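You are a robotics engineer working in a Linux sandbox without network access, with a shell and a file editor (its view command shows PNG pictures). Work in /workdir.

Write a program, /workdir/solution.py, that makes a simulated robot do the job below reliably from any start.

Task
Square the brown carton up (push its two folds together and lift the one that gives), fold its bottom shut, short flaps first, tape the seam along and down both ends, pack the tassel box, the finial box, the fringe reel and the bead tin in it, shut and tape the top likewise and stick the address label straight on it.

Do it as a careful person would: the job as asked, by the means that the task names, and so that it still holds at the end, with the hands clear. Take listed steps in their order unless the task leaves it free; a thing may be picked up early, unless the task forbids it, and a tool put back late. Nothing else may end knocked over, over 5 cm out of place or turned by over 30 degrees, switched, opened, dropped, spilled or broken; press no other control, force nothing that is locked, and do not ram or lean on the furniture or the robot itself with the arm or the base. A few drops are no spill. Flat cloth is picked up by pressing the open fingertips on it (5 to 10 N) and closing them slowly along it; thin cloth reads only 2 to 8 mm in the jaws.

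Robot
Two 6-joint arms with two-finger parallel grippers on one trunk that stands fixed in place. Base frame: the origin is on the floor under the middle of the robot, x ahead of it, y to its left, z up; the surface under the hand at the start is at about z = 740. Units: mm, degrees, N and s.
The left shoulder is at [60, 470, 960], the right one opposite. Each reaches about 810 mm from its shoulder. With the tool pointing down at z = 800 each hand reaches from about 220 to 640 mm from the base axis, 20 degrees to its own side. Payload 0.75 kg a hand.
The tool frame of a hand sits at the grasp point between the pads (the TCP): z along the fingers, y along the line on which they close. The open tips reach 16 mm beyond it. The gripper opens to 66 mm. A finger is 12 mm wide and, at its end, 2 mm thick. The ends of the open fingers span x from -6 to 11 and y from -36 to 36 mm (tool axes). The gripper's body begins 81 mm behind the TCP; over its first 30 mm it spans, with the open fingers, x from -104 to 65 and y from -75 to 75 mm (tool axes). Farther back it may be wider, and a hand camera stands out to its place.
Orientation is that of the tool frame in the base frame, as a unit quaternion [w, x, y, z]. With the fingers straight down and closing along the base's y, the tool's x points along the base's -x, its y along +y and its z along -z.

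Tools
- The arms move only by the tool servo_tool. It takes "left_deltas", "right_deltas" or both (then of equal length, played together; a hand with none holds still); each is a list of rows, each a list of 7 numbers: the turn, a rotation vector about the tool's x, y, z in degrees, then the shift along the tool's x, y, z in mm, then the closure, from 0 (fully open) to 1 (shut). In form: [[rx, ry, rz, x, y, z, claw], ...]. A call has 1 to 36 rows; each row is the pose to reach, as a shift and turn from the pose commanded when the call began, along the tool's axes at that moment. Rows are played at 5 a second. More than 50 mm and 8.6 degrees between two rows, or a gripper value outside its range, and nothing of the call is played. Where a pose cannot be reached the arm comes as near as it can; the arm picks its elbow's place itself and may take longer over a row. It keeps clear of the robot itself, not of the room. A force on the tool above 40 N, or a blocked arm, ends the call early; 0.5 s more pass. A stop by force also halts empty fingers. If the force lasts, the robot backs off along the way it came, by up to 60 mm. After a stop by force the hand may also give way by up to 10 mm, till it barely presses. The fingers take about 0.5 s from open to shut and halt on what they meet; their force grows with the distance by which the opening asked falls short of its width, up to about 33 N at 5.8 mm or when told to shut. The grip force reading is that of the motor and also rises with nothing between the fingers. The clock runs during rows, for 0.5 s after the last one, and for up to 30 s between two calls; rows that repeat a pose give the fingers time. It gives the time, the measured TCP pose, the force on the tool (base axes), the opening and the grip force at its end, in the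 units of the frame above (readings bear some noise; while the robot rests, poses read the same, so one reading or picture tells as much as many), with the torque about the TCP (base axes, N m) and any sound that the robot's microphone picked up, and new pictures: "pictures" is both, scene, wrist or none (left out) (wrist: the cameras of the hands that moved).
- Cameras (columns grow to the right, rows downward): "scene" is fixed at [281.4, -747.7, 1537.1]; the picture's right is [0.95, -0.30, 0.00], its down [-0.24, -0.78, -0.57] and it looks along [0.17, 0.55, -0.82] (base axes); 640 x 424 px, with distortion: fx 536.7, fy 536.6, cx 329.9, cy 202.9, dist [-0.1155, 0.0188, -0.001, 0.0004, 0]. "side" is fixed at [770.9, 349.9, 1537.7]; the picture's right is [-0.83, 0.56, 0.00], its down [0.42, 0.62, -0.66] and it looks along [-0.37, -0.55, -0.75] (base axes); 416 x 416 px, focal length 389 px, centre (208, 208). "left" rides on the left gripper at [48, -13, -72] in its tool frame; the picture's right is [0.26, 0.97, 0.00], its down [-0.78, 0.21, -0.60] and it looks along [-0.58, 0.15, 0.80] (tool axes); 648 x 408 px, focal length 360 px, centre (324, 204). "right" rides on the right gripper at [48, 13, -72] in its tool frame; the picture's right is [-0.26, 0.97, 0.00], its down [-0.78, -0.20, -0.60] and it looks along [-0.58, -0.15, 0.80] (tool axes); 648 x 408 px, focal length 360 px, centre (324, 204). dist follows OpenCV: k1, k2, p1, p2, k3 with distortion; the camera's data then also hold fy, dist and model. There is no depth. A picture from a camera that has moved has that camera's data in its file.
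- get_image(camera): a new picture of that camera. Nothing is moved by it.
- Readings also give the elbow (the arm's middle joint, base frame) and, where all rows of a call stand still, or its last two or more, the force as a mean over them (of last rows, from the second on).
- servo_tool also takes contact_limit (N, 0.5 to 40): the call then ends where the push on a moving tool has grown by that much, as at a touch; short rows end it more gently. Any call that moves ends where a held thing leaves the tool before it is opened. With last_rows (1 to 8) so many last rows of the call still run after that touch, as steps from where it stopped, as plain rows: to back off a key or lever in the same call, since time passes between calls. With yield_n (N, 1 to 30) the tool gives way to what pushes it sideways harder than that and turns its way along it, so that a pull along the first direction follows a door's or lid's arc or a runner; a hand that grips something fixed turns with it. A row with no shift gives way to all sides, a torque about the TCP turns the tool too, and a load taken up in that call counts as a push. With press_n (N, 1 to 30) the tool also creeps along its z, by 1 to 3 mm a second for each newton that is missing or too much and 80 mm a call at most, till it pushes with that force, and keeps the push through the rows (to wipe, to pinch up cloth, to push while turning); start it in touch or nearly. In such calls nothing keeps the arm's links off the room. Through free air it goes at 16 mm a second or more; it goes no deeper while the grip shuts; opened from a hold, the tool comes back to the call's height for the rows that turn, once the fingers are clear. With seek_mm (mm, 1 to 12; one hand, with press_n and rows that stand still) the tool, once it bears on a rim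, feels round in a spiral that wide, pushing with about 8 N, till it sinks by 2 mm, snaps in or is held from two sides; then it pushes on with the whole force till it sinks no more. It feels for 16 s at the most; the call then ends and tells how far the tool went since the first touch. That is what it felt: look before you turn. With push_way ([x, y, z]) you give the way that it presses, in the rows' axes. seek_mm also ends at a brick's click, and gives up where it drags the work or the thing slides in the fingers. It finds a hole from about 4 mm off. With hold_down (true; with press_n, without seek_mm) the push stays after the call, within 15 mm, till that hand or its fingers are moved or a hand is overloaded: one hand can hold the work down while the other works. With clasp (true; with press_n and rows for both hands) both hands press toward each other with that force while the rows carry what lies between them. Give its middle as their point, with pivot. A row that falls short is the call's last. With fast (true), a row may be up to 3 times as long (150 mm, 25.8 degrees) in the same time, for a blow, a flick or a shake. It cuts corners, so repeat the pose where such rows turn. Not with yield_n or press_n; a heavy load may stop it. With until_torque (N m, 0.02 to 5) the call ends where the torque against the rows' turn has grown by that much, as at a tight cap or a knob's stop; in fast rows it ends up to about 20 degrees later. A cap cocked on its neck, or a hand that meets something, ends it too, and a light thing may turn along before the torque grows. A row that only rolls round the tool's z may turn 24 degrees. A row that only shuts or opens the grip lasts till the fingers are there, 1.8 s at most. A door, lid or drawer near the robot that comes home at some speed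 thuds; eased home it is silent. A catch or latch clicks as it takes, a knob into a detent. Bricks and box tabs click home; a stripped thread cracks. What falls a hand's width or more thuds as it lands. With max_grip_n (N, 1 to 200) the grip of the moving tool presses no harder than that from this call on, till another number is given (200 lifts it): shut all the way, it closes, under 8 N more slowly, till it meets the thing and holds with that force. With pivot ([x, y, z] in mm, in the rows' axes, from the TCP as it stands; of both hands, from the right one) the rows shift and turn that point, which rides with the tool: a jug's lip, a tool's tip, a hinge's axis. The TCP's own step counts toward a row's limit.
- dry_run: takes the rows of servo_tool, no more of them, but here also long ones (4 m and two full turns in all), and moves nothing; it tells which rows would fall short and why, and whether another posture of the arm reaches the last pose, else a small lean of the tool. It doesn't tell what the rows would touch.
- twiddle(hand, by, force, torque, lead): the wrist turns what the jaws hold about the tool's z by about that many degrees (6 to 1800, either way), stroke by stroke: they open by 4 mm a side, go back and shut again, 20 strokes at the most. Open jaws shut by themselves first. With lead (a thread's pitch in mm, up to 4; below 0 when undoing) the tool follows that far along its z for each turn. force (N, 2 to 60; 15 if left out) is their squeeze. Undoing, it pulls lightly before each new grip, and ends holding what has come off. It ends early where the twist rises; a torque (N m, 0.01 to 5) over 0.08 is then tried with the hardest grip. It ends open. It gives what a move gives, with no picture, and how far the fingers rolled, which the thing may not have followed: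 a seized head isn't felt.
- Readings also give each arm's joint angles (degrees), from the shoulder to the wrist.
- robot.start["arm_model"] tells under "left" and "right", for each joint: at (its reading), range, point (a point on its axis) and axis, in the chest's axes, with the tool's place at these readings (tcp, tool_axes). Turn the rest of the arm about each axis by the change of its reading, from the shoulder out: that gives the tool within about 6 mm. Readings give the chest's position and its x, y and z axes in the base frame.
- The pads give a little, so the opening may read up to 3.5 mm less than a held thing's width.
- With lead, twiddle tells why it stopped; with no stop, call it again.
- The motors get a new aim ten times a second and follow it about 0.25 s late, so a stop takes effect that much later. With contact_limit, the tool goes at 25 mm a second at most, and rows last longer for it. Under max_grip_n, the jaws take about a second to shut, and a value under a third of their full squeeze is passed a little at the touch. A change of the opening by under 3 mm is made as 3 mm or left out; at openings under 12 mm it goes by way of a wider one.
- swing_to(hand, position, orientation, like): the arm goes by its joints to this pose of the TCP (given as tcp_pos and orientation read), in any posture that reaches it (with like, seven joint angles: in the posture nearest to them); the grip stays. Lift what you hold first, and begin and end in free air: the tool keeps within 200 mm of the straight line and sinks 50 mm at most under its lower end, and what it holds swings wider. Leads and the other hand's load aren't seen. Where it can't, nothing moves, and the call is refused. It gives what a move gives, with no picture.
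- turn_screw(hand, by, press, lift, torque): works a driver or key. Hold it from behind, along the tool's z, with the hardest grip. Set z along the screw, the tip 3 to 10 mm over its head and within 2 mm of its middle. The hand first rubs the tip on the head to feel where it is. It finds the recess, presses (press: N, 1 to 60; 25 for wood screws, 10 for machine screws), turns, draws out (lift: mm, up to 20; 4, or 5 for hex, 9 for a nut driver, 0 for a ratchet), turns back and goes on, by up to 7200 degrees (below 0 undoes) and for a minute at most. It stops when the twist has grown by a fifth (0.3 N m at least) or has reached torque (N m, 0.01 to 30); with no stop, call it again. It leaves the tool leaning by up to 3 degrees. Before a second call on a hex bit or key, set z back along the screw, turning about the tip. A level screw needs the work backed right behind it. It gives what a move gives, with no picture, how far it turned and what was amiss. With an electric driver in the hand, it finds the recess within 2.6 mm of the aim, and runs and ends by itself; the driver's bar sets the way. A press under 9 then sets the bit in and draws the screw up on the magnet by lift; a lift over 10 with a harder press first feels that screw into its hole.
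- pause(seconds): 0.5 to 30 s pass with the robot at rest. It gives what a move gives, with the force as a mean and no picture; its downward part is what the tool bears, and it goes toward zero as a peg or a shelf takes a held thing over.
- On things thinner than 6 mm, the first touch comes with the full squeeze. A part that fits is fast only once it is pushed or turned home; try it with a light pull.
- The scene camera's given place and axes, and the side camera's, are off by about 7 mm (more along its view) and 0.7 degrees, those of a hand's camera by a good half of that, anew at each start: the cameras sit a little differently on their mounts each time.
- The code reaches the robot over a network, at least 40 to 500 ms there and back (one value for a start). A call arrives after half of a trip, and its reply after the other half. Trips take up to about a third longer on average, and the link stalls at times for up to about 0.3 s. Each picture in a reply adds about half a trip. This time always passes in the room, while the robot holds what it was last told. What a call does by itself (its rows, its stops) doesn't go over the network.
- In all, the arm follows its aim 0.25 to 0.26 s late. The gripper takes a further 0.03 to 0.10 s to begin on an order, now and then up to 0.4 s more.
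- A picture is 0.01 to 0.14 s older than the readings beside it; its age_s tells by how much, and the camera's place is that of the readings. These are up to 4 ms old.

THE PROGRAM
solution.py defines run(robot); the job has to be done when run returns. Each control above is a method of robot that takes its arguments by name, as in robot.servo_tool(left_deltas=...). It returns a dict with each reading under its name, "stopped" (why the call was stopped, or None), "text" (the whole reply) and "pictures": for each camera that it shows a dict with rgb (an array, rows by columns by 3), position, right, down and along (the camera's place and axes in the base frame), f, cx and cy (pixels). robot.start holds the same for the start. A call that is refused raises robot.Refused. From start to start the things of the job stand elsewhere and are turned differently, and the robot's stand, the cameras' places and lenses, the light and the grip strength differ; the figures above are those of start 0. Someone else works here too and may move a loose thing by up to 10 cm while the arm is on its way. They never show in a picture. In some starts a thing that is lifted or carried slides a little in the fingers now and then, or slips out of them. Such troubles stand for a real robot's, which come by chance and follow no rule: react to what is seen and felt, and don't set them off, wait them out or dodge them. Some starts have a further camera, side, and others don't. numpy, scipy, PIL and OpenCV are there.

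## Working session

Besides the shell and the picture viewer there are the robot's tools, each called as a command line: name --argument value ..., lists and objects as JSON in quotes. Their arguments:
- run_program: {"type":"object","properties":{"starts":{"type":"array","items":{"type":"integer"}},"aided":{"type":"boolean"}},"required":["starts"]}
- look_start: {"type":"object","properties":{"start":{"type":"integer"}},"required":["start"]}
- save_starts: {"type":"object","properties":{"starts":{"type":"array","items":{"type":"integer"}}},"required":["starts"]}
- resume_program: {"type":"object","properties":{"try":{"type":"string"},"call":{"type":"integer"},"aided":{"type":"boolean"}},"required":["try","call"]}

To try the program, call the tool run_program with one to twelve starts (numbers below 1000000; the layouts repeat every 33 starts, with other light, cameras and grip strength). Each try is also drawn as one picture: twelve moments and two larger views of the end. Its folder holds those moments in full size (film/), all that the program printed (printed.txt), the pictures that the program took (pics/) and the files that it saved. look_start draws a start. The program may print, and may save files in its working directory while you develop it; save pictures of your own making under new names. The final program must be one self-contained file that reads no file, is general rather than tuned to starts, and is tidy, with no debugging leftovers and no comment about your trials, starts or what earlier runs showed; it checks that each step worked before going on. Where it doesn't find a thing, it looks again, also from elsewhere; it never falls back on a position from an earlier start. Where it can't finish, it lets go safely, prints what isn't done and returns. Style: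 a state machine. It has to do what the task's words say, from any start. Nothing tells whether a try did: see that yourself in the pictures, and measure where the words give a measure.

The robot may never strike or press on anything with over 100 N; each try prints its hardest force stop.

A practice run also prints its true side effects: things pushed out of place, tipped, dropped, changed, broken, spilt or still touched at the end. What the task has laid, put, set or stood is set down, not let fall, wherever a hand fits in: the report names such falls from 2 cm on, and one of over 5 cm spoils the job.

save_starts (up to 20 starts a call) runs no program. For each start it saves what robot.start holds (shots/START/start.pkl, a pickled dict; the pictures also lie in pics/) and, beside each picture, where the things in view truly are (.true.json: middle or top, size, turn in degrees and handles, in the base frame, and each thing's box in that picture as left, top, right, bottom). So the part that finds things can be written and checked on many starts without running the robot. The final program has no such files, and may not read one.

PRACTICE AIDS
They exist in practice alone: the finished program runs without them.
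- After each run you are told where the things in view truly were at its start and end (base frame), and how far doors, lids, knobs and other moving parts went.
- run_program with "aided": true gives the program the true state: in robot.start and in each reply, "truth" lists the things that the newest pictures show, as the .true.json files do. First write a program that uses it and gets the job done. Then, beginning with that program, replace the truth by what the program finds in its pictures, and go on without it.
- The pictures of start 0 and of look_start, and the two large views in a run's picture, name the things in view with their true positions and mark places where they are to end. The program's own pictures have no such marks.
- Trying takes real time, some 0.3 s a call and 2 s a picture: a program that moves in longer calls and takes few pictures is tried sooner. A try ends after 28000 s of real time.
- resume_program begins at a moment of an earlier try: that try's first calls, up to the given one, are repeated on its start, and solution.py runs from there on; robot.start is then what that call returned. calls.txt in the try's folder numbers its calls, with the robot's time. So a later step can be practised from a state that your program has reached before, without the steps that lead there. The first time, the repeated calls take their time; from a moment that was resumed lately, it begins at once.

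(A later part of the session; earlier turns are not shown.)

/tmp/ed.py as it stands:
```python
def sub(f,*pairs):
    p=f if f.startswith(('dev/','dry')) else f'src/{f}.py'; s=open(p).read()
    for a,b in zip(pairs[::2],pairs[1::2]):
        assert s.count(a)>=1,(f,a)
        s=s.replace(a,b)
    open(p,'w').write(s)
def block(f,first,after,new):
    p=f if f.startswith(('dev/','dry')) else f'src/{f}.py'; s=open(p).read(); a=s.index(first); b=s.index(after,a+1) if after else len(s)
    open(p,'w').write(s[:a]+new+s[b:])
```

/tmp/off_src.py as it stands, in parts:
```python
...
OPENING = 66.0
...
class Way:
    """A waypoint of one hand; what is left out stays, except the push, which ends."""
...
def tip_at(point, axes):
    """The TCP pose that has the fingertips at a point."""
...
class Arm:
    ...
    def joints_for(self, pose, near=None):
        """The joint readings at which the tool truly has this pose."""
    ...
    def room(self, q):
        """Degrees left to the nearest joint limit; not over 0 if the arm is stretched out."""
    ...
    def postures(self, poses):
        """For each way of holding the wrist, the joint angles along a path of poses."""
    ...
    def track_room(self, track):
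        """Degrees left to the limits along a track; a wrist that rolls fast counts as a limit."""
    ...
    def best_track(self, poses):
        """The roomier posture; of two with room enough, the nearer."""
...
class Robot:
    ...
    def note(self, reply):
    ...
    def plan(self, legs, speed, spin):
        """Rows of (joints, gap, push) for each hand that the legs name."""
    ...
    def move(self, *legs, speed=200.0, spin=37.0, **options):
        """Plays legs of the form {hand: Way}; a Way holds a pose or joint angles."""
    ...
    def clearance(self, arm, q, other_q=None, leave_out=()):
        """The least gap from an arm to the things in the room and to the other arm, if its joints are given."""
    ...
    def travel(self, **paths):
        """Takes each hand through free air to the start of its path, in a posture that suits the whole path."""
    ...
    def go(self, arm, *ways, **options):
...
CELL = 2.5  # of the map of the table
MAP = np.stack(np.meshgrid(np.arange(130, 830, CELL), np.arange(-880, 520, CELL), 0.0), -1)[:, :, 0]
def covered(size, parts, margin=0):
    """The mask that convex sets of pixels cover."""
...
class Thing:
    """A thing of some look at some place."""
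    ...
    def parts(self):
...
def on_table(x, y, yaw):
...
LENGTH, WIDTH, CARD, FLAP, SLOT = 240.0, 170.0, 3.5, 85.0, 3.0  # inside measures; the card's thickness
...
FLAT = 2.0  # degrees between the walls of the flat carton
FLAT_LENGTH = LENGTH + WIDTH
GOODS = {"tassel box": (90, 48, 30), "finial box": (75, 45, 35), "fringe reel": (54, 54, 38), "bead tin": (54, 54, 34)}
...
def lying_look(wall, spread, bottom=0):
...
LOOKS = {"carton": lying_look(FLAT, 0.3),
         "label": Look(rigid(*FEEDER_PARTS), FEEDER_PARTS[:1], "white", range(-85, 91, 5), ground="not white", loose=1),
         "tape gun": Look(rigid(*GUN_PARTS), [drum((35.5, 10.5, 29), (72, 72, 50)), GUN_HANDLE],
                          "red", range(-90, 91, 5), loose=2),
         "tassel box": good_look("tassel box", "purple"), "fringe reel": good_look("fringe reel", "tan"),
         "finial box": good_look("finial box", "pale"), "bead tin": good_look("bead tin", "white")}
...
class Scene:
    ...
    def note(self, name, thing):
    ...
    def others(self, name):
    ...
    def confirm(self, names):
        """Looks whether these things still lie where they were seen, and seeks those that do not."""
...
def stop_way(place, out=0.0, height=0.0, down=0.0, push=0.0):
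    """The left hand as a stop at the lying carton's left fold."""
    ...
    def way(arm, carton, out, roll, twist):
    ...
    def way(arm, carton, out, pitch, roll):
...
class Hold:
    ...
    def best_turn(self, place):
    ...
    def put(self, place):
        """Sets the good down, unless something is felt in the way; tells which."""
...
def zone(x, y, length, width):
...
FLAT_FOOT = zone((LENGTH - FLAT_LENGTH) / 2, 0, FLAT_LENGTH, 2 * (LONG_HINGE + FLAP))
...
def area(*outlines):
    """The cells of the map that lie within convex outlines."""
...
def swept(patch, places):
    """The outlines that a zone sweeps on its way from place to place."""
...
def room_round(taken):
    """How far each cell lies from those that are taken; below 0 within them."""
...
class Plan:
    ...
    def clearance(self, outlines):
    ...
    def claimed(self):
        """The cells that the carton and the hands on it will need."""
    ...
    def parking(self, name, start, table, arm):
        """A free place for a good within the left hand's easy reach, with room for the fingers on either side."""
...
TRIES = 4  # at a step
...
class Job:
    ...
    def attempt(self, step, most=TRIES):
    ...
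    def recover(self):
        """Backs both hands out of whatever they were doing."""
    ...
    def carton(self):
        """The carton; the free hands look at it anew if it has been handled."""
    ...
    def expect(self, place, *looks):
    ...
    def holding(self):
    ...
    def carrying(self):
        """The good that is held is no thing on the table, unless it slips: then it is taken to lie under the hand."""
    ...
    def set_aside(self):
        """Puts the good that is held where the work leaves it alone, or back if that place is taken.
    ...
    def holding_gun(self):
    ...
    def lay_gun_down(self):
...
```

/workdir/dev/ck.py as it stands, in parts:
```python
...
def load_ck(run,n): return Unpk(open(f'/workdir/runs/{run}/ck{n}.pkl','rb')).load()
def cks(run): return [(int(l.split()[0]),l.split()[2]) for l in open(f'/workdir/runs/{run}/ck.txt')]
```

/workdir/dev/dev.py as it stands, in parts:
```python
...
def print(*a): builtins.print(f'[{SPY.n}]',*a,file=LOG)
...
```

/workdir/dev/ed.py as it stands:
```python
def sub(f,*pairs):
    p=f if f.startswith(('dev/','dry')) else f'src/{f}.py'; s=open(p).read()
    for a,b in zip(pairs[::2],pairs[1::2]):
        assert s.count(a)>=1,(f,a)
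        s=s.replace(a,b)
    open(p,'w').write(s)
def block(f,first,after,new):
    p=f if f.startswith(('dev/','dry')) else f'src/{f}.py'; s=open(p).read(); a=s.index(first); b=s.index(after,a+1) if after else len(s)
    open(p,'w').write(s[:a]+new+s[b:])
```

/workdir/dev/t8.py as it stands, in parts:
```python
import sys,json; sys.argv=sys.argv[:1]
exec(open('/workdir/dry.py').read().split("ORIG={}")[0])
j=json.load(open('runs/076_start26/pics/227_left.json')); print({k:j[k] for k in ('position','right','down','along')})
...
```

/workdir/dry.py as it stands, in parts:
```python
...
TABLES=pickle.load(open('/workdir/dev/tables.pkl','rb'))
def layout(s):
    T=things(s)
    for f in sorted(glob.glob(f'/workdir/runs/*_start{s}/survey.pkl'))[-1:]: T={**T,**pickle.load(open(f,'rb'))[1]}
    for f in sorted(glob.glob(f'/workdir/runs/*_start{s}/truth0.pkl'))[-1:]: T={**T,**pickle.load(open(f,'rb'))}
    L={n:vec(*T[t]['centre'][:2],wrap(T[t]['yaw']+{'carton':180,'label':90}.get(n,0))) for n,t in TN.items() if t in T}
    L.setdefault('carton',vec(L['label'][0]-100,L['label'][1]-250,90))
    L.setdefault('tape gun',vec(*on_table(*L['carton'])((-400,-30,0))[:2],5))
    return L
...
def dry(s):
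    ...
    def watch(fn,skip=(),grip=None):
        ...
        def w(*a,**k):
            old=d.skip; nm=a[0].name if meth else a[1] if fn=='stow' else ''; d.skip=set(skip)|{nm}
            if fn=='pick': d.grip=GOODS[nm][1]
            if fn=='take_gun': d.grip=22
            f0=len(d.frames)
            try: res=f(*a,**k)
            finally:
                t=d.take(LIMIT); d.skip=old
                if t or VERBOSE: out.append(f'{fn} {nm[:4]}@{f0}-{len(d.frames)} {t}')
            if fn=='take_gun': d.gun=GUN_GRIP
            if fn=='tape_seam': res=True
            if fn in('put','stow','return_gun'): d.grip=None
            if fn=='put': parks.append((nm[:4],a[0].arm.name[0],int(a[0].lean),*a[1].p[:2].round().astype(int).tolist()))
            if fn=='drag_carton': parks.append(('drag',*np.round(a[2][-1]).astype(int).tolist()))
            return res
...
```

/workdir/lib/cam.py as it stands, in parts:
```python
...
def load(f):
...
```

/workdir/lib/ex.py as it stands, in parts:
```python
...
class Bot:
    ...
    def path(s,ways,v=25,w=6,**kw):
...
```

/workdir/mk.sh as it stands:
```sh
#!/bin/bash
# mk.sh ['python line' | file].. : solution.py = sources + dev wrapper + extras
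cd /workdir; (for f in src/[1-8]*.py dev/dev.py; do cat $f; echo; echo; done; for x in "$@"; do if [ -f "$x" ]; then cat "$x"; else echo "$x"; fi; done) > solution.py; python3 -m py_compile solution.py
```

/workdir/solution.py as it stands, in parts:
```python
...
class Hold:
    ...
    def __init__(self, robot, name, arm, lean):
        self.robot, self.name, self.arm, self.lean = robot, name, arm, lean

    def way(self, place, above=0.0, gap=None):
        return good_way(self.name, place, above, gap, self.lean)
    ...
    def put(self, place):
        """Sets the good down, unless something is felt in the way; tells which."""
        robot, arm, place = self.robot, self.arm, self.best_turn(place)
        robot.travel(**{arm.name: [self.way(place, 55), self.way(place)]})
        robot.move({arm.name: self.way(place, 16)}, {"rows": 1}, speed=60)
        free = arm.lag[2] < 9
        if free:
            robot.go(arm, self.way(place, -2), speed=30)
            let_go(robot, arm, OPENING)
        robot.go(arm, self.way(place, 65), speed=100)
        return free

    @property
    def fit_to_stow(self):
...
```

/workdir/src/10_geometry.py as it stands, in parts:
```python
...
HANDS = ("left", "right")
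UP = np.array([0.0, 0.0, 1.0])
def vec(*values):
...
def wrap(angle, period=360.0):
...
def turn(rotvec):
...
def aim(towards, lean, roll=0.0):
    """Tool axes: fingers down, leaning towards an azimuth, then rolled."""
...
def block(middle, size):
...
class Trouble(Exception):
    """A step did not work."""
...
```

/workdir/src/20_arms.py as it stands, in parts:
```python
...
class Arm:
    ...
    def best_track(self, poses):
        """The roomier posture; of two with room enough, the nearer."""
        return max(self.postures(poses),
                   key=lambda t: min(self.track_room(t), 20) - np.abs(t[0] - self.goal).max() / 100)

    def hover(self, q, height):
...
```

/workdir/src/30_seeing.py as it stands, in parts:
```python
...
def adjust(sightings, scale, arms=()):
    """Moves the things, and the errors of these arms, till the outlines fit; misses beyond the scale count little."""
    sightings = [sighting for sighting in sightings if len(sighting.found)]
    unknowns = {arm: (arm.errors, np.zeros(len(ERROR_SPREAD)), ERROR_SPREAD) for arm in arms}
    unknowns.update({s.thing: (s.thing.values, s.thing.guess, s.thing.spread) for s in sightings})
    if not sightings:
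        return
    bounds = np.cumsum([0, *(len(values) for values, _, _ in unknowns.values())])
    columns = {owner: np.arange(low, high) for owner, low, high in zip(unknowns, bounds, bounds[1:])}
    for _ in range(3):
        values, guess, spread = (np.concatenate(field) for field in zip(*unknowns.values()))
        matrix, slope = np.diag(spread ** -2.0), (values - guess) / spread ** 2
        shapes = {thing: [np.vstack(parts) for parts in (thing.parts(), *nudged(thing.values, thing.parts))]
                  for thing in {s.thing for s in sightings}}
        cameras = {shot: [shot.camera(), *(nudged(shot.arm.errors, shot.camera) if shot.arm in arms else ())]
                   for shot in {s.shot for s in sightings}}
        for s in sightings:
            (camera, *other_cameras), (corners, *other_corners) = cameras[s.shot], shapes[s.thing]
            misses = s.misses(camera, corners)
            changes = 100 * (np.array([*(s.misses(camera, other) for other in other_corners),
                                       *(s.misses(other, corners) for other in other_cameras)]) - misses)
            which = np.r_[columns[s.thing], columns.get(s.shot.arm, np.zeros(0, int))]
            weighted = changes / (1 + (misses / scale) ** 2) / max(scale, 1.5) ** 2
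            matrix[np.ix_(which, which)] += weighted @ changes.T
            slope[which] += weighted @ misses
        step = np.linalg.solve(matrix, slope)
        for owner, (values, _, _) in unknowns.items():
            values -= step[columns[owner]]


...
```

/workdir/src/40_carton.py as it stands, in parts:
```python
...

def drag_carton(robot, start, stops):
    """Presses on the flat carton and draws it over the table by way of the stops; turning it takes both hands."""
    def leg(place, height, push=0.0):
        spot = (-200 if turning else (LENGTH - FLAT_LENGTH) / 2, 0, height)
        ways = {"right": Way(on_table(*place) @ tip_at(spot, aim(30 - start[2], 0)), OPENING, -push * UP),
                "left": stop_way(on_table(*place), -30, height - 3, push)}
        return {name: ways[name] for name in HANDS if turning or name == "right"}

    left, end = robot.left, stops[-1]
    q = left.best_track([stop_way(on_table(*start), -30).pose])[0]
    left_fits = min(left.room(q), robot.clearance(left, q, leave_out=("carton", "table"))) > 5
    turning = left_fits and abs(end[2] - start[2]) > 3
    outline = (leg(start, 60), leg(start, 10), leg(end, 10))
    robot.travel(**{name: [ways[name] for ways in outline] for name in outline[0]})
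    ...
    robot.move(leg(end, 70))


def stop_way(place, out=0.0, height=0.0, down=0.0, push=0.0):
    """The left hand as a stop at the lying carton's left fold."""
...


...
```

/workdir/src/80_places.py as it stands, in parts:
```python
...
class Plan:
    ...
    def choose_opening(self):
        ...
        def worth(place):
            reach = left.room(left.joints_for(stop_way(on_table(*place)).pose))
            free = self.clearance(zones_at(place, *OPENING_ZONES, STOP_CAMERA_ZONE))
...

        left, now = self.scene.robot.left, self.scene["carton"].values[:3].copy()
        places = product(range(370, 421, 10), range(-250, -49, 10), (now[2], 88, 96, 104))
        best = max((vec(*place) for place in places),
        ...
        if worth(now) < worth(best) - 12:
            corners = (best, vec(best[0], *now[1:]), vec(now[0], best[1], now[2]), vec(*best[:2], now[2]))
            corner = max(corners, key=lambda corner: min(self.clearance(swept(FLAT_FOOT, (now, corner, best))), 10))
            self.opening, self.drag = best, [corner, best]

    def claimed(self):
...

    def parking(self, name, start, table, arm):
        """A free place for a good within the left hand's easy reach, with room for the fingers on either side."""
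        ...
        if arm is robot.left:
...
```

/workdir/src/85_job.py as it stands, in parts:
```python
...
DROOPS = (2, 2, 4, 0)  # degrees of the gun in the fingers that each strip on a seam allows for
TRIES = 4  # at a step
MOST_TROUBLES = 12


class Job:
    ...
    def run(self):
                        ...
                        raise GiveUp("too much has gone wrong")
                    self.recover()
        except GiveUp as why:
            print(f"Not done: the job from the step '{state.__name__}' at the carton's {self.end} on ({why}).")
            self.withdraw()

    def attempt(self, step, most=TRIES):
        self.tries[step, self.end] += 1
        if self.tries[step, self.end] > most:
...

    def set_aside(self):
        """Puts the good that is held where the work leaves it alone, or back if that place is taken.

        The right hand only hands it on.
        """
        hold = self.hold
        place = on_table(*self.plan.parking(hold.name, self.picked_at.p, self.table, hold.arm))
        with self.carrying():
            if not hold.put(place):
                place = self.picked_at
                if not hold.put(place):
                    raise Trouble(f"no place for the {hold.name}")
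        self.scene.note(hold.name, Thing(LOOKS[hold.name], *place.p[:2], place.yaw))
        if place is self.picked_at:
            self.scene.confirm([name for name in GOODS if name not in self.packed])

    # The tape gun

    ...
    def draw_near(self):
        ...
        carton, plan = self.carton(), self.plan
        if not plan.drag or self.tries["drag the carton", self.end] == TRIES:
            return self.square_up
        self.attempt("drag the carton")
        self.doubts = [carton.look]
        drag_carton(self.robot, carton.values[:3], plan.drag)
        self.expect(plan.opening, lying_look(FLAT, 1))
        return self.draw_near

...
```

```bash
cd /workdir; cat > /tmp/e1.py <<'EOF'
exec(open('dev/ed.py').read())
block('40_carton','def drag_carton(','def stop_way(','''def pin_way(place, across, height=9.0, push=0.0):
    """The left hand on the flat carton, which it helps to turn."""
    return Way(tip_at(on_table(*place)((LENGTH / 2 - 28, across, height)), aim(-70, 38, -90)), 0, -push * UP)


def best_pin(robot, places, leave_out=()):
    """How well the left hand gets at the flat carton in all these places, and where across it."""
    def ease(across):
        track = left.best_track([pin_way(place, across).pose for place in places])
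        free = min(robot.clearance(left, q, leave_out=("carton", "table", *leave_out)) for q in track)
        return min(*map(left.room, track), free, 12) - across / 50

    left = robot.left
    return max((ease(across), across) for across in (0, 35, 70))


def drag_carton(robot, start, stops):
    """Presses on the flat carton and draws it over the table by way of the stops; gives the last one.

    Turning it takes both hands: while the left one cannot get at it, it is only drawn to the first stop.
    """
    def leg(place, height, push=0.0):
        spot = (-200 if turning else (LENGTH - FLAT_LENGTH) / 2, 0, height)
        ways = {"right": Way(on_table(*place) @ tip_at(spot, aim(30 - start[2], 0)), OPENING, -push * UP),
                "left": pin_way(place, across, height, push)}
        return {name: ways[name] for name in HANDS if turning or name == "right"}

    ease, across = best_pin(robot, (start, *stops))
    turning = abs(stops[-1][2] - start[2]) > 3
    if turning and ease < 3:
        turning, stops = False, stops[:1]
    end = stops[-1]
    outline = (leg(start, 60), leg(start, 10), leg(end, 10))
    robot.travel(**{name: [ways[name] for ways in outline] for name in outline[0]})
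    robot.move(leg(start, 11), leg(start, 9, 9), *(leg(stop, 9, 9) for stop in stops), leg(end, 14), speed=60, spin=15)
    robot.move(leg(end, 70))
    return end


''')
sub('80_places','''        left, now = self.scene.robot.left, self.scene["carton"].values[:3].copy()
''','''        def merit(corner):
            pinned = best_pin(robot, (corner, best), GOODS)[0] if abs(best[2] - now[2]) > 3 else 0
            length = np.linalg.norm(np.diff((now, corner, best), axis=0)[:, :2], axis=1).sum()
            free = [min(self.clearance(swept(FLAT_FOOT, leg)), 10) for leg in ((now, corner), (corner, best))]
            return sum(free) + 3 * min(pinned, 9) - length / 50 - np.linalg.norm(corner - now) / 500

        robot, now = self.scene.robot, self.scene["carton"].values[:3].copy()
''','''            reach = left.room(left.joints_for(stop_way(on_table(*place)).pose))''','''            reach = robot.left.room(robot.left.joints_for(stop_way(on_table(*place)).pose))''',
'''            corners = (best, vec(best[0], *now[1:]), vec(now[0], best[1], now[2]), vec(*best[:2], now[2]))
            corner = max(corners, key=lambda corner: min(self.clearance(swept(FLAT_FOOT, (now, corner, best))), 10))
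            self.opening, self.drag = best, [corner, best]
''','''            shares = product(np.linspace(0, 1, 5), np.linspace(0, 1.25, 6), (0,))
            self.opening, self.drag = best, [max((now + share * (best - now) for share in shares), key=merit), best]
''')
block('80_places','    def parking(',None,'''    def parking(self, hold, start, table):
        """A free place for a good that is held, within the left hand's easy reach and with room for the fingers."""
        robot, arm, (length, width, _) = self.scene.robot, hold.arm, GOODS[hold.name]
        things = area(*(part for thing in self.scene.others(hold.name) for part in thing.parts()))
        rooms = [room_round(things) - 12, room_round(~table) - 5, self.room - 25]
        if arm is robot.left:
            rooms.append(room_round(self.claimed()) + 5)
        near, far, off = (np.linalg.norm(MAP[..., :2] - point[:2], axis=2)
                          for point in (robot.left.shoulder, arm.shoulder, start))
        outward = np.degrees(np.arctan2(MAP[..., 1] - arm.shoulder[1], MAP[..., 0] - arm.shoulder[0]))
        options = []
        for yaw in range(-90, 90, 15):
            foot = covered((49, 49), [on_table(0, 0, yaw)(zone(0, 0, *size))[:, :2] / CELL + 24
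                                      for size in ((0.9 * length, width), (20, width + 25))])
            worth = np.min([cv2.erode(np.float32(np.min(rooms, axis=0)), np.uint8(foot)),
                            near - 230, 570 - near, 590 - far, MAP[..., 0] - 285], axis=0)
            worth = np.minimum(worth, 15) - off / 60 - np.abs(wrap(yaw - outward, 180)) / 20
            for _ in range(3):
                _, most, _, (column, row) = cv2.minMaxLoc(worth)
                cv2.circle(worth, (column, row), int(40 / CELL), -1e3, -1)
                options.append((most, on_table(*MAP[row, column, :2], yaw)))
        options = sorted(options, key=lambda option: -option[0])[:24]
        return max(options, key=lambda option: option[0] + 2 * min(hold.ease(hold.best_turn(option[1])), 3))[1]
''')
sub('60_goods','''        self.robot, self.name, self.arm, self.lean = robot, name, arm, lean
''','''        self.robot, self.name, self.arm, self.lean = robot, name, arm, lean
        self.tries = 0  # at setting it down
''','''        """Sets the good down, unless something is felt in the way; tells which."""''','''        """Sets the good down, unless something is felt in the way."""''',
'''        robot.go(arm, self.way(place, 65), speed=100)
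        return free
''','''        robot.go(arm, self.way(place, 65), speed=100)
        if not free:
            raise Trouble(f"something lies where the {self.name} is to go")
''')
block('85_job','    def set_aside(self):','    # The tape gun','''    def set_aside(self):
        """Puts the good that is held where the work leaves it alone, or back if that has not worked.

        The right hand only hands it on.
        """
        hold = self.hold
        hold.tries += 1
        place = self.plan.parking(hold, self.picked_at.p, self.table) if hold.tries % 2 else self.picked_at
        with self.carrying():
            hold.put(place)
        self.scene.note(hold.name, Thing(LOOKS[hold.name], *place.p[:2], place.yaw))
        if hold.tries > 1:
            self.scene.confirm([name for name in GOODS if name not in self.packed])

''')
sub('85_job','''        self.recover()
        with suppress(Trouble):
            if self.holding():
                self.set_aside()
            if self.holding_gun():
                self.lay_gun_down()
''','''        for _ in range(3):
            self.recover()
            with suppress(Trouble):
                if self.holding():
                    self.set_aside()
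                if self.holding_gun():
                    self.lay_gun_down()
                break
''','''        if not plan.drag or self.tries["drag the carton", self.end] == TRIES:
            return self.square_up
        self.attempt("drag the carton")
        self.doubts = [carton.look]
        drag_carton(self.robot, carton.values[:3], plan.drag)
        self.expect(plan.opening, lying_look(FLAT, 1))
''','''        if not plan.drag or self.tries["drag the carton", self.end] == DRAGS:
            return self.square_up
        self.attempt("drag the carton", DRAGS)
        self.doubts = [carton.look]
        self.expect(drag_carton(self.robot, carton.values[:3], plan.drag), lying_look(FLAT, 1))
''','''TRIES = 4  # at a step
''','''TRIES = 4  # at a step
DRAGS = 6  # of the flat carton
''')
EOF
python3 /tmp/e1.py; grep -n "def wrap" -A4 src/10_geometry.py; sed -i "s/parks.append(('drag',\*np.round(a\[2\]\[-1\]).astype(int).tolist()))/parks.append(('drag',*np.round(res).astype(int).tolist()))/" dry.py; python3 dev/t8.py | tail -3; cat dryall.sh
```

```text
35:def wrap(angle, period=360.0):
36-    return (angle + period / 2) % period - period / 2
37-
38-
39-def cos_sin(angle):
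picked [ 59.  15. 127. -27.  16.  43.]
  SWING [ 56.   9. 130. -46.  10.  54.] -> [  46.    6.  134. -107.  -10.   88.] [314. 142. 856.] [316. 160. 862.]
[  41.    9.  134. -138.  -21.  108.] [300.  192.5 -75. ]
#!/bin/bash
cd /workdir; (python3 dry.py 0 1 2 3 4 5 6 7 8 9 10 11 > /tmp/d1.txt 2>&1 &  python3 dry.py 12 13 14 15 16 17 18 19 20 21 22 > /tmp/d2.txt 2>&1; wait); cat /tmp/d1.txt /tmp/d2.txt | sed "s/[(),']//g; s/ l 15//g; s/  */ /g" | cut -c1-200
```

```bash
cd /workdir; cat > /tmp/e1.py <<'EOF'
exec(open('dev/ed.py').read())
sub('20_arms','''        return max(self.postures(poses),
                   key=lambda t: min(self.track_room(t), 20) - np.abs(t[0] - self.goal).max() / 100)
''','''        def worth(track):
            flips = track[0, 4] * self.goal[4] < 0
            return min(self.track_room(track), 20) - np.abs(track[0] - self.goal).max() / 100 - flips

        return max(self.postures(poses), key=worth)
''')
EOF
python3 /tmp/e1.py; python3 dev/t8.py | tail -3; ls runs/077_start5[6-9]/*.pkl runs/077_start57/ | head -20 | tr '\n' ' '; sed -n 1,30p truth.py
```

```text
hover [ 59.  14. 127. -26.  17.  41.]
picked [ 59.  15. 127. -27.  16.  43.]
[ 41.   9. 134.  42.  21. -72.] [300.  192.5 -75. ]
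runs/077_start56/ck0.pkl runs/077_start56/ck100.pkl runs/077_start56/ck117.pkl runs/077_start56/ck156.pkl runs/077_start56/ck163.pkl runs/077_start56/ck169.pkl runs/077_start56/ck182.pkl runs/077_start56/ck185.pkl runs/077_start56/ck200.pkl runs/077_start56/ck213.pkl runs/077_start56/ck226.pkl runs/077_start56/ck23.pkl runs/077_start56/ck239.pkl runs/077_start56/ck249.pkl runs/077_start56/ck268.pkl runs/077_start56/ck308.pkl runs/077_start56/ck315.pkl runs/077_start56/ck320.pkl runs/077_start56/ck329.pkl runs/077_start56/ck339.pkl import json,glob,pickle,sys
def things(s):
    T={}
    for f in glob.glob(f'/workdir/shots/{s}/pics/*.true.json'):
        for t in json.load(open(f))['things']: T.setdefault(t['name'],t)
    return T
if __name__=='__main__':
    for s in range(33):
        T=things(s)
        if not T: continue
        st=pickle.load(open(f'shots/{s}/start.pkl','rb'))
        print(s,list(st['pictures']),st['chest position'],st['chest axes'][0],st['left_tcp_pos'],st['right_tcp_pos'])
        for n,t in T.items():
            if 'flap' in n or 'wall' in n: continue
            print('   ',n,t.get('centre',t.get('top')),t.get('size'),t.get('yaw'),t.get('tilt'),t.get('foot_top_z'),t.get('handles',''))
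```

```bash
cd /workdir; cat dev/ck.py; head -3 runs/077_start57/ck.txt 2>/dev/null; sed -n 128,165p dev/dev.py | cut -c1-220
```

```text
# loads sources + dev wrapper; load_ck(run,n) -> job,name,n,truth,when
import glob,os,sys
os.chdir('/tmp')
exec(''.join(open(f).read()+'\n' for f in sorted(glob.glob('/workdir/src/[1-8]*.py'))+['/workdir/dev/dev.py']))
os.chdir('/workdir'); print=builtins.print; SPY=None
def load_ck(run,n): return Unpk(open(f'/workdir/runs/{run}/ck{n}.pkl','rb')).load()
def cks(run): return [(int(l.split()[0]),l.split()[2]) for l in open(f'/workdir/runs/{run}/ck.txt')]
0 0.0 survey
23 32.2 make_room
34 71.0 make_room
class Stop(Exception): pass
def told(fn):
    f=globals()[fn]
    def g(*a):
        r=f(*a); print('   ',fn,r); return r
    globals()[fn]=g
told('is_shut'); told('tape_share'); told('fold_short_flaps'); told('tape_seam'); told('feel_handle'); told('show_label')
def stated(name):
    f=getattr(Job,name)
    def g(s):
        print(f'== {name} {s.end} t={SPY.t:.0f}')
        if CFG['stop'] in ((name,s.end),name): raise Stop
        Pk(open(f'ck{SPY.n}.pkl','wb')).dump((s,name,SPY.n,SPY.truth,SPY.when)); builtins.print(SPY.n,SPY.t,name,file=open('ck.txt','a'))
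        return f(s)
    g.__name__=name; setattr(Job,name,g)
_names=[n for n in Job.__dict__]
for _n in _names[_names.index('survey'):]:
    if callable(getattr(Job,_n)) and not _n.startswith('_'): stated(_n)
def run(robot):
    global SPY
    SPY=Spy(robot)
    try:
        if robot.start.get('time',1)>0.5:
            C=[]
            for l in open('/workdir/dev/resume.txt'):
                r,n=l.split(); C+=[(abs(float(x.split()[1])-SPY.t),r,n) for x in open(f'/workdir/runs/{r}/ck.txt') if x.split()[0]==n]
            _,r,n=min(C); CFG['side']=bool(glob.glob(f'/workdir/runs/{r}/pics/*side.png'))
            job,name,SPY.n,SPY.truth,SPY.when=Unpk(open(f'/workdir/runs/{r}/ck{n}.pkl','rb')).load(); print('resumed',r,n)
            for k,v in Job(type('L',(),{'start':pickle.load(open('/workdir/shots/0/start.pkl','rb'))})).__dict__.items(): job.__dict__.setdefault(k,v)
            if 'experiment' in globals(): return experiment(job)
            if CFG.get('relook'): job.doubts=job.doubts or [job.scene['carton'].look]
            job.survey=getattr(job,CFG.get('state',name))
        else: job=Job(SPY)
        job.run()
        print(f'END t={SPY.t:.0f}',say_carton(SPY.truth))
    except Stop: print('STOPPED')
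    except Exception: print('CRASH',traceback.format_exc()[-900:])
```

```bash
cd /workdir; cat > dev/mklay.py <<'EOF'
exec(open('/workdir/dev/ck.py').read())
import re
LAY={}
for d in sorted(glob.glob('/workdir/runs/0[6-9]*_start*')+glob.glob('/workdir/runs/1*_start*')):
    run=d.split('/')[-1]
    if not os.path.exists(d+'/ck.txt'): continue
    c=[n for n,s in cks(run) if s=='make_room']
    if not c or c[0]>60: continue
    try: job=load_ck(run,c[0])[0]
    except Exception as e: continue
    LAY[int(run.split('start')[1])%33]=({n:np.array(t.values[:3]) for n,t in job.scene.things.items()},job.table)
pickle.dump(LAY,open('/workdir/dev/layouts.pkl','wb')); print(sorted(LAY))
EOF
python3 dev/mklay.py; python3 - <<'EOF'
s=open('/workdir/dry.py').read()
s=s.replace("def layout(s):\n","LAY=pickle.load(open('/workdir/dev/layouts.pkl','rb')); TABLES.update({s:v[1] for s,v in LAY.items()})\ndef layout(s):\n    if s in LAY: return dict(LAY[s][0])\n")
open('/workdir/dry.py','w').write(s)
EOF
cat > dryall.sh <<'EOF'
#!/bin/bash
cd /workdir; (python3 dry.py $(seq 0 16) > /tmp/d1.txt 2>&1 &  python3 dry.py $(seq 17 32) > /tmp/d2.txt 2>&1; wait); cat /tmp/d1.txt /tmp/d2.txt | sed "s/[(),']//g; s/ l 15//g; s/  */ /g; s/ [0-9]*s [0-9]*c cpu[0-9]*//; s/ E \[.*turn \[[^]]*\]//" | grep -v -E "^ (take_gun|return_gun|hover_over_gun) " | cut -c1-200
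EOF
timeout 570 ./dryall.sh
```

```text
[0, 1, 2, 3, 4, 5, 6, 7, 8, 9, 10, 11, 12, 13, 14, 15, 16, 17, 18, 19, 20, 21, 22, 23, 24, 25, 26, 27, 28, 29, 30]
#0 open [ 370. -200. 96.] [fini 320 178 tass 515 175 frin 410 262 drag 370 -200 96]
#1 open [ 410. -120. 90.] [fini 455 315 frin l 25 555 338 tass 488 400 drag 410 -120 90]
#2 open [ 380. -180. 104.] [bead 338 190 fini 430 198 tass 525 225 drag 412 -185 80 drag 380 -180 104]
 slide_carton @129-131 l.cam/label:2
#3 open [ 384. -195. 107.] [tass 395 198 frin 300 242 bead 485 240 fini 418 298]
 slide_carton @128-130 l.cam/label:2
#4 open [ 370. -230. 100.] [fini 300 155 bead 428 190 tass r 15 300 -30 tass 348 242 drag 370 -230 100]
 slide_carton @135-139 l.cam/label:2
#5 open [ 400. -150. 90.] [fini 342 198 frin 470 138 tass 432 235 drag 400 -150 90]
#6 open [ 407. -128. 107.] [fini 365 202 tass 458 238 frin 555 278]
#7 open [ 380. -150. 82.] [frin 522 272 tass 588 338 drag 380 -150 82]
#8 open [ 390. -150. 88.] [fini 350 200 tass 562 235 frin 475 140 drag 390 -150 88]
#9 open [ 410. -160. 98.] [fini 435 168 frin 338 198 tass 535 188 drag 410 -160 98 bead l 25 478 95]
 put bead@46-51 l.finger/finial box:1
#10 open [ 400. -150. 90.] [fini 505 195 tass 358 282 frin 470 110 drag 400 -150 90]
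#11 open [ 370. -180. 96.] [bead 462 130 tass 465 220 frin 570 252 drag 370 -180 96]
#12 open [ 380. -200. 104.] [fini 330 245 tass 510 170 drag 380 -200 104]
 turn_carton @112-114 l.d405/fringe reel:-4
#13 open [ 390. -170. 96.] [bead 468 122 fini 320 195 frin 535 188 drag 390 -170 96]
#14 open [ 370. -200. 100.] [bead 355 185 fini 300 252 tass 452 168 frin 548 205 drag 370 -200 100]
#15 open [ 370. -180. 95.] [fini 338 198 tass 388 275 frin 475 118 drag 370 -180 95]
#16 open [ 380. -180. 105.] [fini 328 195 frin 502 232 tass 342 300 drag 380 -180 105]
#17 open [ 400. -130. 92.] [tass 300 190 drag 400 -130 92]
#18 open [ 370. -150. 88.] [tass 410 315 frin 530 268 drag 370 -150 88]
 slide_carton @119-121 l.cam/label:2
#19 open [ 420. -136. 111.] [tass 395 290 frin 522 280]
#20 open [ 370. -110. 87.] [tass 465 298 frin 572 325 drag 370 -110 87]
 turn_carton @116-118 r.d405/tape gun:2
 slide_carton @119-123 l.cam/label:2
#21 open [420. -90. 96.] [tass 480 310 frin 478 128 drag 420 -90 96]
#22 open [ 380. -150. 104.] [tass 332 202 frin 442 162 bead 522 208 fini 408 252 drag 380 -150 104]
 slide_carton @133-135 l.cam/label:2
#23 open [ 370. -170. 88.] [tass 475 105 frin l 25 422 192 drag 466 -189 63 drag 370 -170 88]
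#24 open [ 380. -100. 104.] [tass 428 270 drag 380 -100 104]
#25 open [ 410. -150. 98.] [fini 355 200 frin 515 238 tass r 15 372 12 tass 420 265 drag 410 -150 98]
#26 open [ 424. -148. 107.] [tass 318 200 frin 485 258]
#27 open [ 420. -100. 90.] [tass 478 288 drag 420 -100 90]
#28 open [380. -60. 88.] [fini 308 255 frin 362 330 drag 380 -60 88]
 turn_carton @116-118 r.d405/tape gun:-5
#29 open [ 380. -200. 104.] [fini 328 185 tass 358 280 frin l 35 505 212 drag 428 -212 87 drag 380 -200 104]
 slide_carton @129-131 l.cam/label:2
#30 open [ 380. -120. 83.] [frin 508 315 tass 365 340 drag 380 -120 83]
 slide_carton @119-123 l.cam/label:-1
#31 open [ 428. -144. 95.] [frin 420 262 tass 590 275]
#32 open [420. -80. 107.] [tass 528 275 frin 452 152 drag 420 -80 107]
```

```bash
cd /workdir; git status 2>/dev/null | head -3; grep -n "def best_pin\|def parking\|flips\|DRAGS" src/*.py; grep -E "tape_seam|feel_handle|tape_share|!|== tape" runs/077_start57/log.txt | cut -c1-110 | awk '{printf "%s; ", $0}' | sed "s/ *! \['tape_seam'\] \['heard://g; s/'\]//g; s/  */ /g"
```

```text
src/20_arms.py:135:            flips = track[0, 4] * self.goal[4] < 0
src/20_arms.py:136:            return min(self.track_room(track), 20) - np.abs(track[0] - self.goal).max() / 100 - flips
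src/40_carton.py:26:def best_pin(robot, places, leave_out=()):
src/80_places.py:109:    def parking(self, hold, start, table):
src/85_job.py:8:DRAGS = 6  # of the flat carton
src/85_job.py:233:        if not plan.drag or self.tries["drag the carton", self.end] == DRAGS:
src/85_job.py:235:        self.attempt("drag the carton", DRAGS)
[121] == tape bottom t=283; [139] feel_handle -4.012391303362392; [148] rip; [151] rip, rip, rip, rip; [153] rip, rip, rip; [155] rip; [156] rip; [157] rip; [159] snap; [159] tape_seam False; [172] tape_share 1.0; [174] == tape bottom t=407; [192] feel_handle -3.529485784423173; [200] rip; [202] rip; [204] rip, rip, rip, rip; [206] rip, rip, rip; [208] rip; [209] rip; [210] rip; [212] snap; [212] tape_seam True; [225] tape_share 1.0; [241] tape_share 1.0; [241] tape_share 0.13793103448275862; [324] == tape top t=762; [344] feel_handle -4.374900253079659; [351] rip; [353] snap, rip; [354] rip; [356] rip, rip, rip, rip; [358] rip, rip, rip; [360] rip; [361] rip; [362] rip; [363] snap, rip; [364] snap; [364] tape_seam False; [376] tape_share 1.0; [378] == tape top t=887; [396] feel_handle -4.602270229379883; [403] rip; [404] snap, rip; [406] snap, rip; [408] rip, rip, rip; [410] rip, rip, rip; [412] rip; [413] rip; [414] rip; [415] snap, rip; [416] snap; [416] tape_seam False; [428] tape_share 1.0; [430] == tape top t=1008; [447] feel_handle -3.5040243083004725; [454] rip; [455] snap, rip; [456] rip; [459] rip, rip, rip, rip; [461] rip, rip, rip; [463] rip; [464] rip; [465] rip; [466] snap, rip; [467] snap; [467] tape_seam True; [479] tape_share 1.0; 
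```

```bash
cd /workdir; cat src/50_tape.py; cat dev/t2.py | head -30
```

```text
# ---------------------------------------------------------------- the tape gun
# The gun's frame, as it lies on its side: x to the nose, z up.

ROLLER = vec(141.5, -50.5, 0)
ROLLER_RADIUS = 12.0
GUN_WEIGHT = 4.5
GUN_HEIGHT = 29.0  # of its frame over the table
WALL_PRESS, TOP_PRESS = {-1: 6.0, 1: 7.0}, 9.5  # N on the right end, the left end and the flaps
GUN_BALLS = np.array([(35, 10, 0, 56), (100, -25, 0, 36), (140, -50, 0, 26), (-90, -17, 0, 18), (-138, -17, 0, 18)])
HANDLE_HOLD, HANDLE_LEAN = (-39, -17, -17.5), 48.0  # so the hand's body bears on the handle if the nose droops
HANDLE_WIDTH, HANDLE_TOP = 22.0, 20.5  # the second is z of fingertips that rest on it
GUN_GRIP = tip_at(HANDLE_HOLD, aim(0, HANDLE_LEAN, 180))  # the hand's pose in the gun's frame
WALL_RUN, LEG = LENGTH / 2 + CARD + ROLLER_RADIUS, -50.0  # x of the roller on an end wall, and z at the strip's ends


def gun_joints(arm, gun):
    """The joint angles for taking the gun, with the wrist bent the way that taping needs."""
    for twist in sorted(range(-12, 13, 2), key=abs):
        tracks = arm.postures([gun.shifted(GUN_HEIGHT * UP) @ tip_at(HANDLE_HOLD, aim(twist, HANDLE_LEAN, 180))])
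        q = max((track[0] for track in tracks), key=lambda q: q[4])
        if q[4] > 15 and arm.room(q) > 2:
            return q
    raise Trouble("the tape gun is out of reach")


def hover_over_gun(robot, gun):
    arm = robot.right
    q = gun_joints(arm, gun)
    robot.reach({"right": Way(arm.hover(q, 200), OPENING)})
    robot.go(arm, arm.hover(q, 130), arm.hover(q, 75), speed=120)
    return arm


def feel_handle(robot, gun):
    """Lowers the right fingertips onto the gun's handle; gives by how much it lies higher than it seems to."""
    arm = robot.right
    resting = arm.true_pose(gun_joints(arm, gun)).shifted((HANDLE_TOP - HANDLE_HOLD[2]) * UP)
    robot.go(arm, Way(resting.shifted(25 * UP), 14), speed=50)
    bearing = []
    for height in range(12, -16, -3):
        robot.move({"right": Way(resting.shifted(height * UP))}, {"rows": 1}, speed=30)
        bearing.append(arm.lag[2] + arm.force[2] / 3)
        if bearing[-1] > bearing[0] + 3.5:
            higher = arm.pose.p[2] - resting.p[2]
            robot.go(arm, resting.shifted(25 * UP), speed=50)
            robot.set_gap(arm, OPENING)
            return higher
    raise Trouble("the tape gun's handle is not to be felt")


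def lower_to(robot, arm, pose):
    """Sinks to a pose in two steps, and makes up in the second for what the first fell short."""
    robot.move({arm.name: Way(pose.shifted(8 * UP))}, {"rows": 1}, speed=50)
    robot.move({arm.name: Way(pose.shifted(-np.clip(arm.lag[2], -3, 3) * UP))}, {"rows": 1}, speed=30)


def take_gun(robot, gun):
    """Takes the gun from under the right hand."""
    arm = robot.right
    q = gun_joints(arm, gun)
    lower_to(robot, arm, arm.true_pose(q))
    robot.move({"right": Way(gap=20), "rows": 6}, {"right": Way(gap=0)}, {"rows": 4})
    if abs(arm.gap - HANDLE_WIDTH) > 5:
        let_go(robot, arm, OPENING)
        raise Trouble("the tape gun is not in the fingers")
    in_hand = GUN_GRIP.inverse()
    arm.held, arm.load, arm.point = HANDLE_WIDTH, (GUN_WEIGHT, in_hand((10, 0, 0))), in_hand(ROLLER)
    arm.carried = np.column_stack([in_hand(GUN_BALLS[:, :3]), GUN_BALLS[:, 3]])
    robot.go(arm, *(arm.hover(q, height) for height in (25, 60, 120, 250)), speed=120)


def roller_way(seam, grip, x, z, tilt, normal=0.0, press=0.0, pull=0.0, skew=0.0):
    """The roller's axis at x, z from the middle of the shut face, the handle `tilt` over the way it goes."""
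    c, s = cos_sin(tilt)
    axes = rot_z(skew) @ np.array([[-c, -s, 0], [0, 0, 1], [-s, c, 0]])
    gun = Pose(vec(x, 0, z + CARD / 2) - axes @ ROLLER, axes)
    c, s = cos_sin(normal)
    return Way(seam @ gun @ grip, push=seam.R @ (press * vec(c, 0, -s) + pull * vec(s, 0, c)))


def wall_tilts(arm, seam):
    """The gun's tilts at the upper edges of both end walls, as square to them as the arm reaches, or else None."""
    def reached(x, z, tilts):
        for tilt in tilts:
            if max(arm.room(track[0]) for track in arm.postures([roller_way(seam, GUN_GRIP, x, z, tilt).pose])) > 9:
                return tilt
        return None

    return reached(-WALL_RUN, 8, range(144, 131, -3)), reached(WALL_RUN + 10, -4, range(18, 31, 3))


def steady_way(seam, height, push=0.0, brace=0.0):
    """The left fingertips on the far long flap, out of the gun's way."""
    return Way(seam @ tip_at((75, -62, height + 7), aim(125, 48)), gap=20, push=seam.R @ vec(brace, 0, -push))


def tape_seam(robot, seam, rack, droop):
    """One strip: up the right end, along the seam and down the left end, where lifting the gun cuts it.

    Tells whether the tape was heard to unwind on each face, and not to tear between them. The roller has to lie flat,
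    so it allows for the angle by which the end walls are racked and for that by which the gun may droop.
    The gun twists in the fingers unless it pushes lengthwise, so it is turned in the air at each edge.
    """
    def roller(x, z, tilt, *push):
        return roller_way(seam, grip, x, z, tilt, *push, skew=rack * (abs(tilt - 84) > 30))

    def on_wall(side, z, tilt):
        return roller(side * (WALL_RUN - yielded[side]), z, tilt, 90 + 90 * side, WALL_PRESS[side])

    def follow(side):
        """The grip and the carton give way, which would take the push off the roller."""
        yielded[side] = np.clip(yielded[side] - side * right.lag @ along - 2, -3, 10)

    left, right, along, yielded = robot.left, robot.right, seam.R[:, 0], {-1: 0, 1: 0}
    grip = Pose(HANDLE_HOLD, rot_y(-droop)) @ Pose(-vec(*HANDLE_HOLD)) @ GUN_GRIP
    wall, top, (first, last) = WALL_RUN, ROLLER_RADIUS, wall_tilts(right, seam)
    low, end = min(first - 4, 132), max(last + 2, 28)
    robot.travel(right=[roller(-155, 70, 100), roller(-wall, LEG, low), roller(0, top, 80), roller(wall, LEG, end)])
    robot.go(right, roller(-162, 0, low - 10), roller(-150, LEG, low))
    holding, _ = left.pose((0, 0, TIP)), robot.sounds()
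    robot.move({"right": roller(-wall, LEG, low)}, {"right": on_wall(-1, LEG, low), "rows": 4}, speed=30)
    follow(-1)
    robot.move({"right": on_wall(-1, LEG, low), "rows": 3},
               {"right": on_wall(-1, -34, low + (first - low) / 3)}, speed=30)
    begun = robot.sounds()[-1:] == ["rip"]
    robot.go(right, on_wall(-1, 0, first), speed=30)
    robot.go(right, roller(-126, 14, first, 0, 2.5), roller(-116, 26, first - 6), speed=30)
    seam = seam.shifted(along * 0.6 * np.clip((left.pose((0, 0, TIP)) - holding) @ along, -12, 12))
    robot.go(right, roller(-112, 27, 84), roller(-111, 23, 84))
    robot.move({"right": roller(-111, top, 84, 90, TOP_PRESS), "rows": 5}, {"rows": 2},
               {"right": roller(-10, top, 80, 90, TOP_PRESS, 0.5)}, speed=40)
    longer = (seam.inverse() @ right.pose @ grip.inverse())(ROLLER)[2] - top - CARD / 2
    grip = grip.shifted(vec(-np.clip(longer, -6, 6), 0, 0))
    robot.go(left, hold_way(seam, 30, ASTRIDE), steady_way(seam, 30), steady_way(seam, 0), speed=100)
    robot.move({"left": steady_way(seam, 0, 22), "rows": 3}, {"right": roller(110, top, 78, 90, TOP_PRESS, 0.5)},
               {"right": roller(128, 9, 78, 90, 7, 0.5)}, {"right": roller(146, 6, 78)}, speed=40)
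    robot.go(right, roller(146, -4, last))
    robot.move({"right": roller(wall, -4, last), "rows": 2},
               {"right": on_wall(1, -4, last), "left": steady_way(seam, 0, 22, 2), "rows": 5}, {"rows": 1}, speed=30)
    follow(1)
    robot.move({"right": on_wall(1, -4, last), "rows": 2}, {"right": on_wall(1, -12, last + 1)}, speed=30)
    across = robot.sounds()
    follow(1)
    robot.go(right, on_wall(1, -34, end - (end - last) / 3), speed=30)
    down = robot.sounds()
    follow(1)
    robot.move({"right": on_wall(1, LEG, end)}, {"rows": 2}, speed=30)
    further = robot.sounds()
    robot.move({"right": roller(148, LEG + 5, end + 4), "left": steady_way(seam, 0, 10), "rows": 3},
               {"right": roller(164, -20, 45)}, {"right": roller(162, 45, 55)}, {"right": roller(90, 110, 70)},
               {"right": roller(-20, 140, 85), "left": steady_way(seam, 80)}, speed=120)
    return begun and across.count("rip") > 4 and "rip" in down + further and "snap" not in across + down


def return_gun(robot, gun):
    arm = robot.right
    q = gun_joints(arm, gun)
    robot.reach({"right": Way(arm.hover(q, 250))})
    robot.go(arm, *(arm.hover(q, height) for height in (120, 60, 25)), speed=120)
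    lower_to(robot, arm, arm.true_pose(q))
    let_go(robot, arm, OPENING)
    robot.go(arm, *(arm.hover(q, height) for height in (25, 60, 120, 200)), speed=120)


def tape_share(shots, seam):
    """Of the spots along the seam and down its ends that face a camera, the share that are as red as tape."""
    def redness(shot, point, offsets):
        red, green, _ = np.median(shot.colours(shot.project(seam(vec(*point) + np.outer(offsets, (0, 1, 0))))), axis=0)
        return np.log((red + 0.01) / (green + 0.01))

    def shows(shot, point):
        strip = min(redness(shot, point, side * np.arange(3, 10)) for side in (-1, 1))
        return strip > redness(shot, point, np.r_[-58:-42, 42:58]) + 0.035

    spots = [((x, 0, CARD), UP) for x in range(-110, 111, 10)]
    spots += [((side * (LENGTH / 2 + CARD), 0, -down), vec(side, 0, 0)) for side in (-1, 1) for down in (15, 25, 35)]
    votes = [[shows(shot, point) for shot in shots if unit(seam.inverse()(shot.camera().p) - point) @ normal > 0.28]
             for point, normal in spots]
    return sum(map(any, votes)) / max(sum(map(bool, votes)), 1)
exec(open('/workdir/dev/ck.py').read())
for d in sorted(glob.glob('/workdir/runs/'+sys.argv[1])):
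    run=os.path.basename(d); C=cks(run); log=open(d+'/log.txt').read().split('\n')
    for (a,s0),(n,s1) in zip(C,C[1:]):
        if s0=='tape' and s1=='put_gun_back' and n>a+15:
            job,_,_,T,W=load_ck(run,n); g=T.get('red tape gun'); arm=job.robot.right
            P=arm.pose@GUN_GRIP.inverse()
            L=[(int(l[1:l.index(']')]),l) for l in log if l.startswith('[')]
            snd=' '.join(f'{k-n}'+''.join(w[0] for w in l.split('heard: ')[1].strip("']").split(', ')) for k,l in L if a<k<=n and 'heard' in l)
            share=[l.split()[-1][:4] for k,l in L if k>n and 'tape_share' in l][:1]; wt=[l.split('wall_tilts')[1] for k,l in L if a<=k<=n and 'wall_tilts' in l][:1]
            print(run[9:],n,job.end[:3],*wt,'off',P.R.T@(vec(*g['centre'])-P.p),'dtilt %.1f'%(g.get('tilt')-np.degrees(np.arccos(P.R[2,2]))),snd,*share)
```

```bash
cd /workdir; grep -h -E "held thing left" runs/0[67]*/log.txt | sed -E "s/^\[[0-9]+\] +! //; s/: the held thing left the tool.*//" | sort | uniq -c; echo; grep -h -E "^\[[0-9]+\] [a-z_]+: " runs/07[0157]*/log.txt | sed -E "s/^\[[0-9]+\] //" | cut -c1-90 | sort | uniq -c | sort -rn; cat runs/076*/printed.txt | sort | uniq -c | cut -c1-150
```

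```text
      6 ['pick'] ['stopped in row 3 (left hand)
      1 ['put'] ['stopped in row 4 (left hand)
      1 ['put'] ['stopped in row 7 (left hand)
      1 ['return_gun'] ['stopped in row 11 (right hand)
      2 ['stow'] ['stopped in row 4 (left hand)
      1 ['take_gun'] ['heard: thud', 'stopped in row 11 (right hand)
      2 ['take_gun'] ['stopped in row 6 (right hand)
      1 ['take_gun'] ['stopped in row 9 (right hand)
      1 [256] pack: stopped in row 4 (left hand)

      6 pack: the left hand has lost what it held
      4 tape: the right hand has lost what it held
      3 make_room: the left hand has lost what it held
      1 tape: stopped in row 2 (right hand): the force on the tool passed its limit at 43 N (the r
      1 tape: stopped in row 2 (right hand): the force on the tool passed its limit at 41 N (the r
      1 stand_up: the right arm cannot swing: it found no way there; nothing moved
      1 stand_up: the left arm cannot reach [363.  72. 902.]
      1 stand_up: the left arm cannot reach [362.  72. 902.]
      1 stand_up: the left arm cannot reach [361.  72. 902.]
      1 stand_up: the left arm cannot reach [342.  64. 909.]
      1 Not done: the job from the step 'pack' at the carton's top on (cannot pack the tassel box).
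      1 Not done: the job from the step 'square_up' at the carton's bottom on (cannot make the folds give).
      8 The job is done.
      4 pack: the left arm cannot swing: it found no way there; nothing moved
      1 pack: the left hand has lost what it held
      1 pack: the tassel box is not between the fingers
      4 square_up: stopped in row 18 (left hand): the arm was blocked (hand on something outside); the commanded pose is now the measured one
      1 tape: the right hand has lost what it held
```

```bash
cd /workdir; python3 dev/wrap.py; ./mk.sh "CFG['peek']=False"; ls -la solution.py
```

```text
-rw-r--r-- 1 agent agent 120476 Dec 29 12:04 solution.py
```

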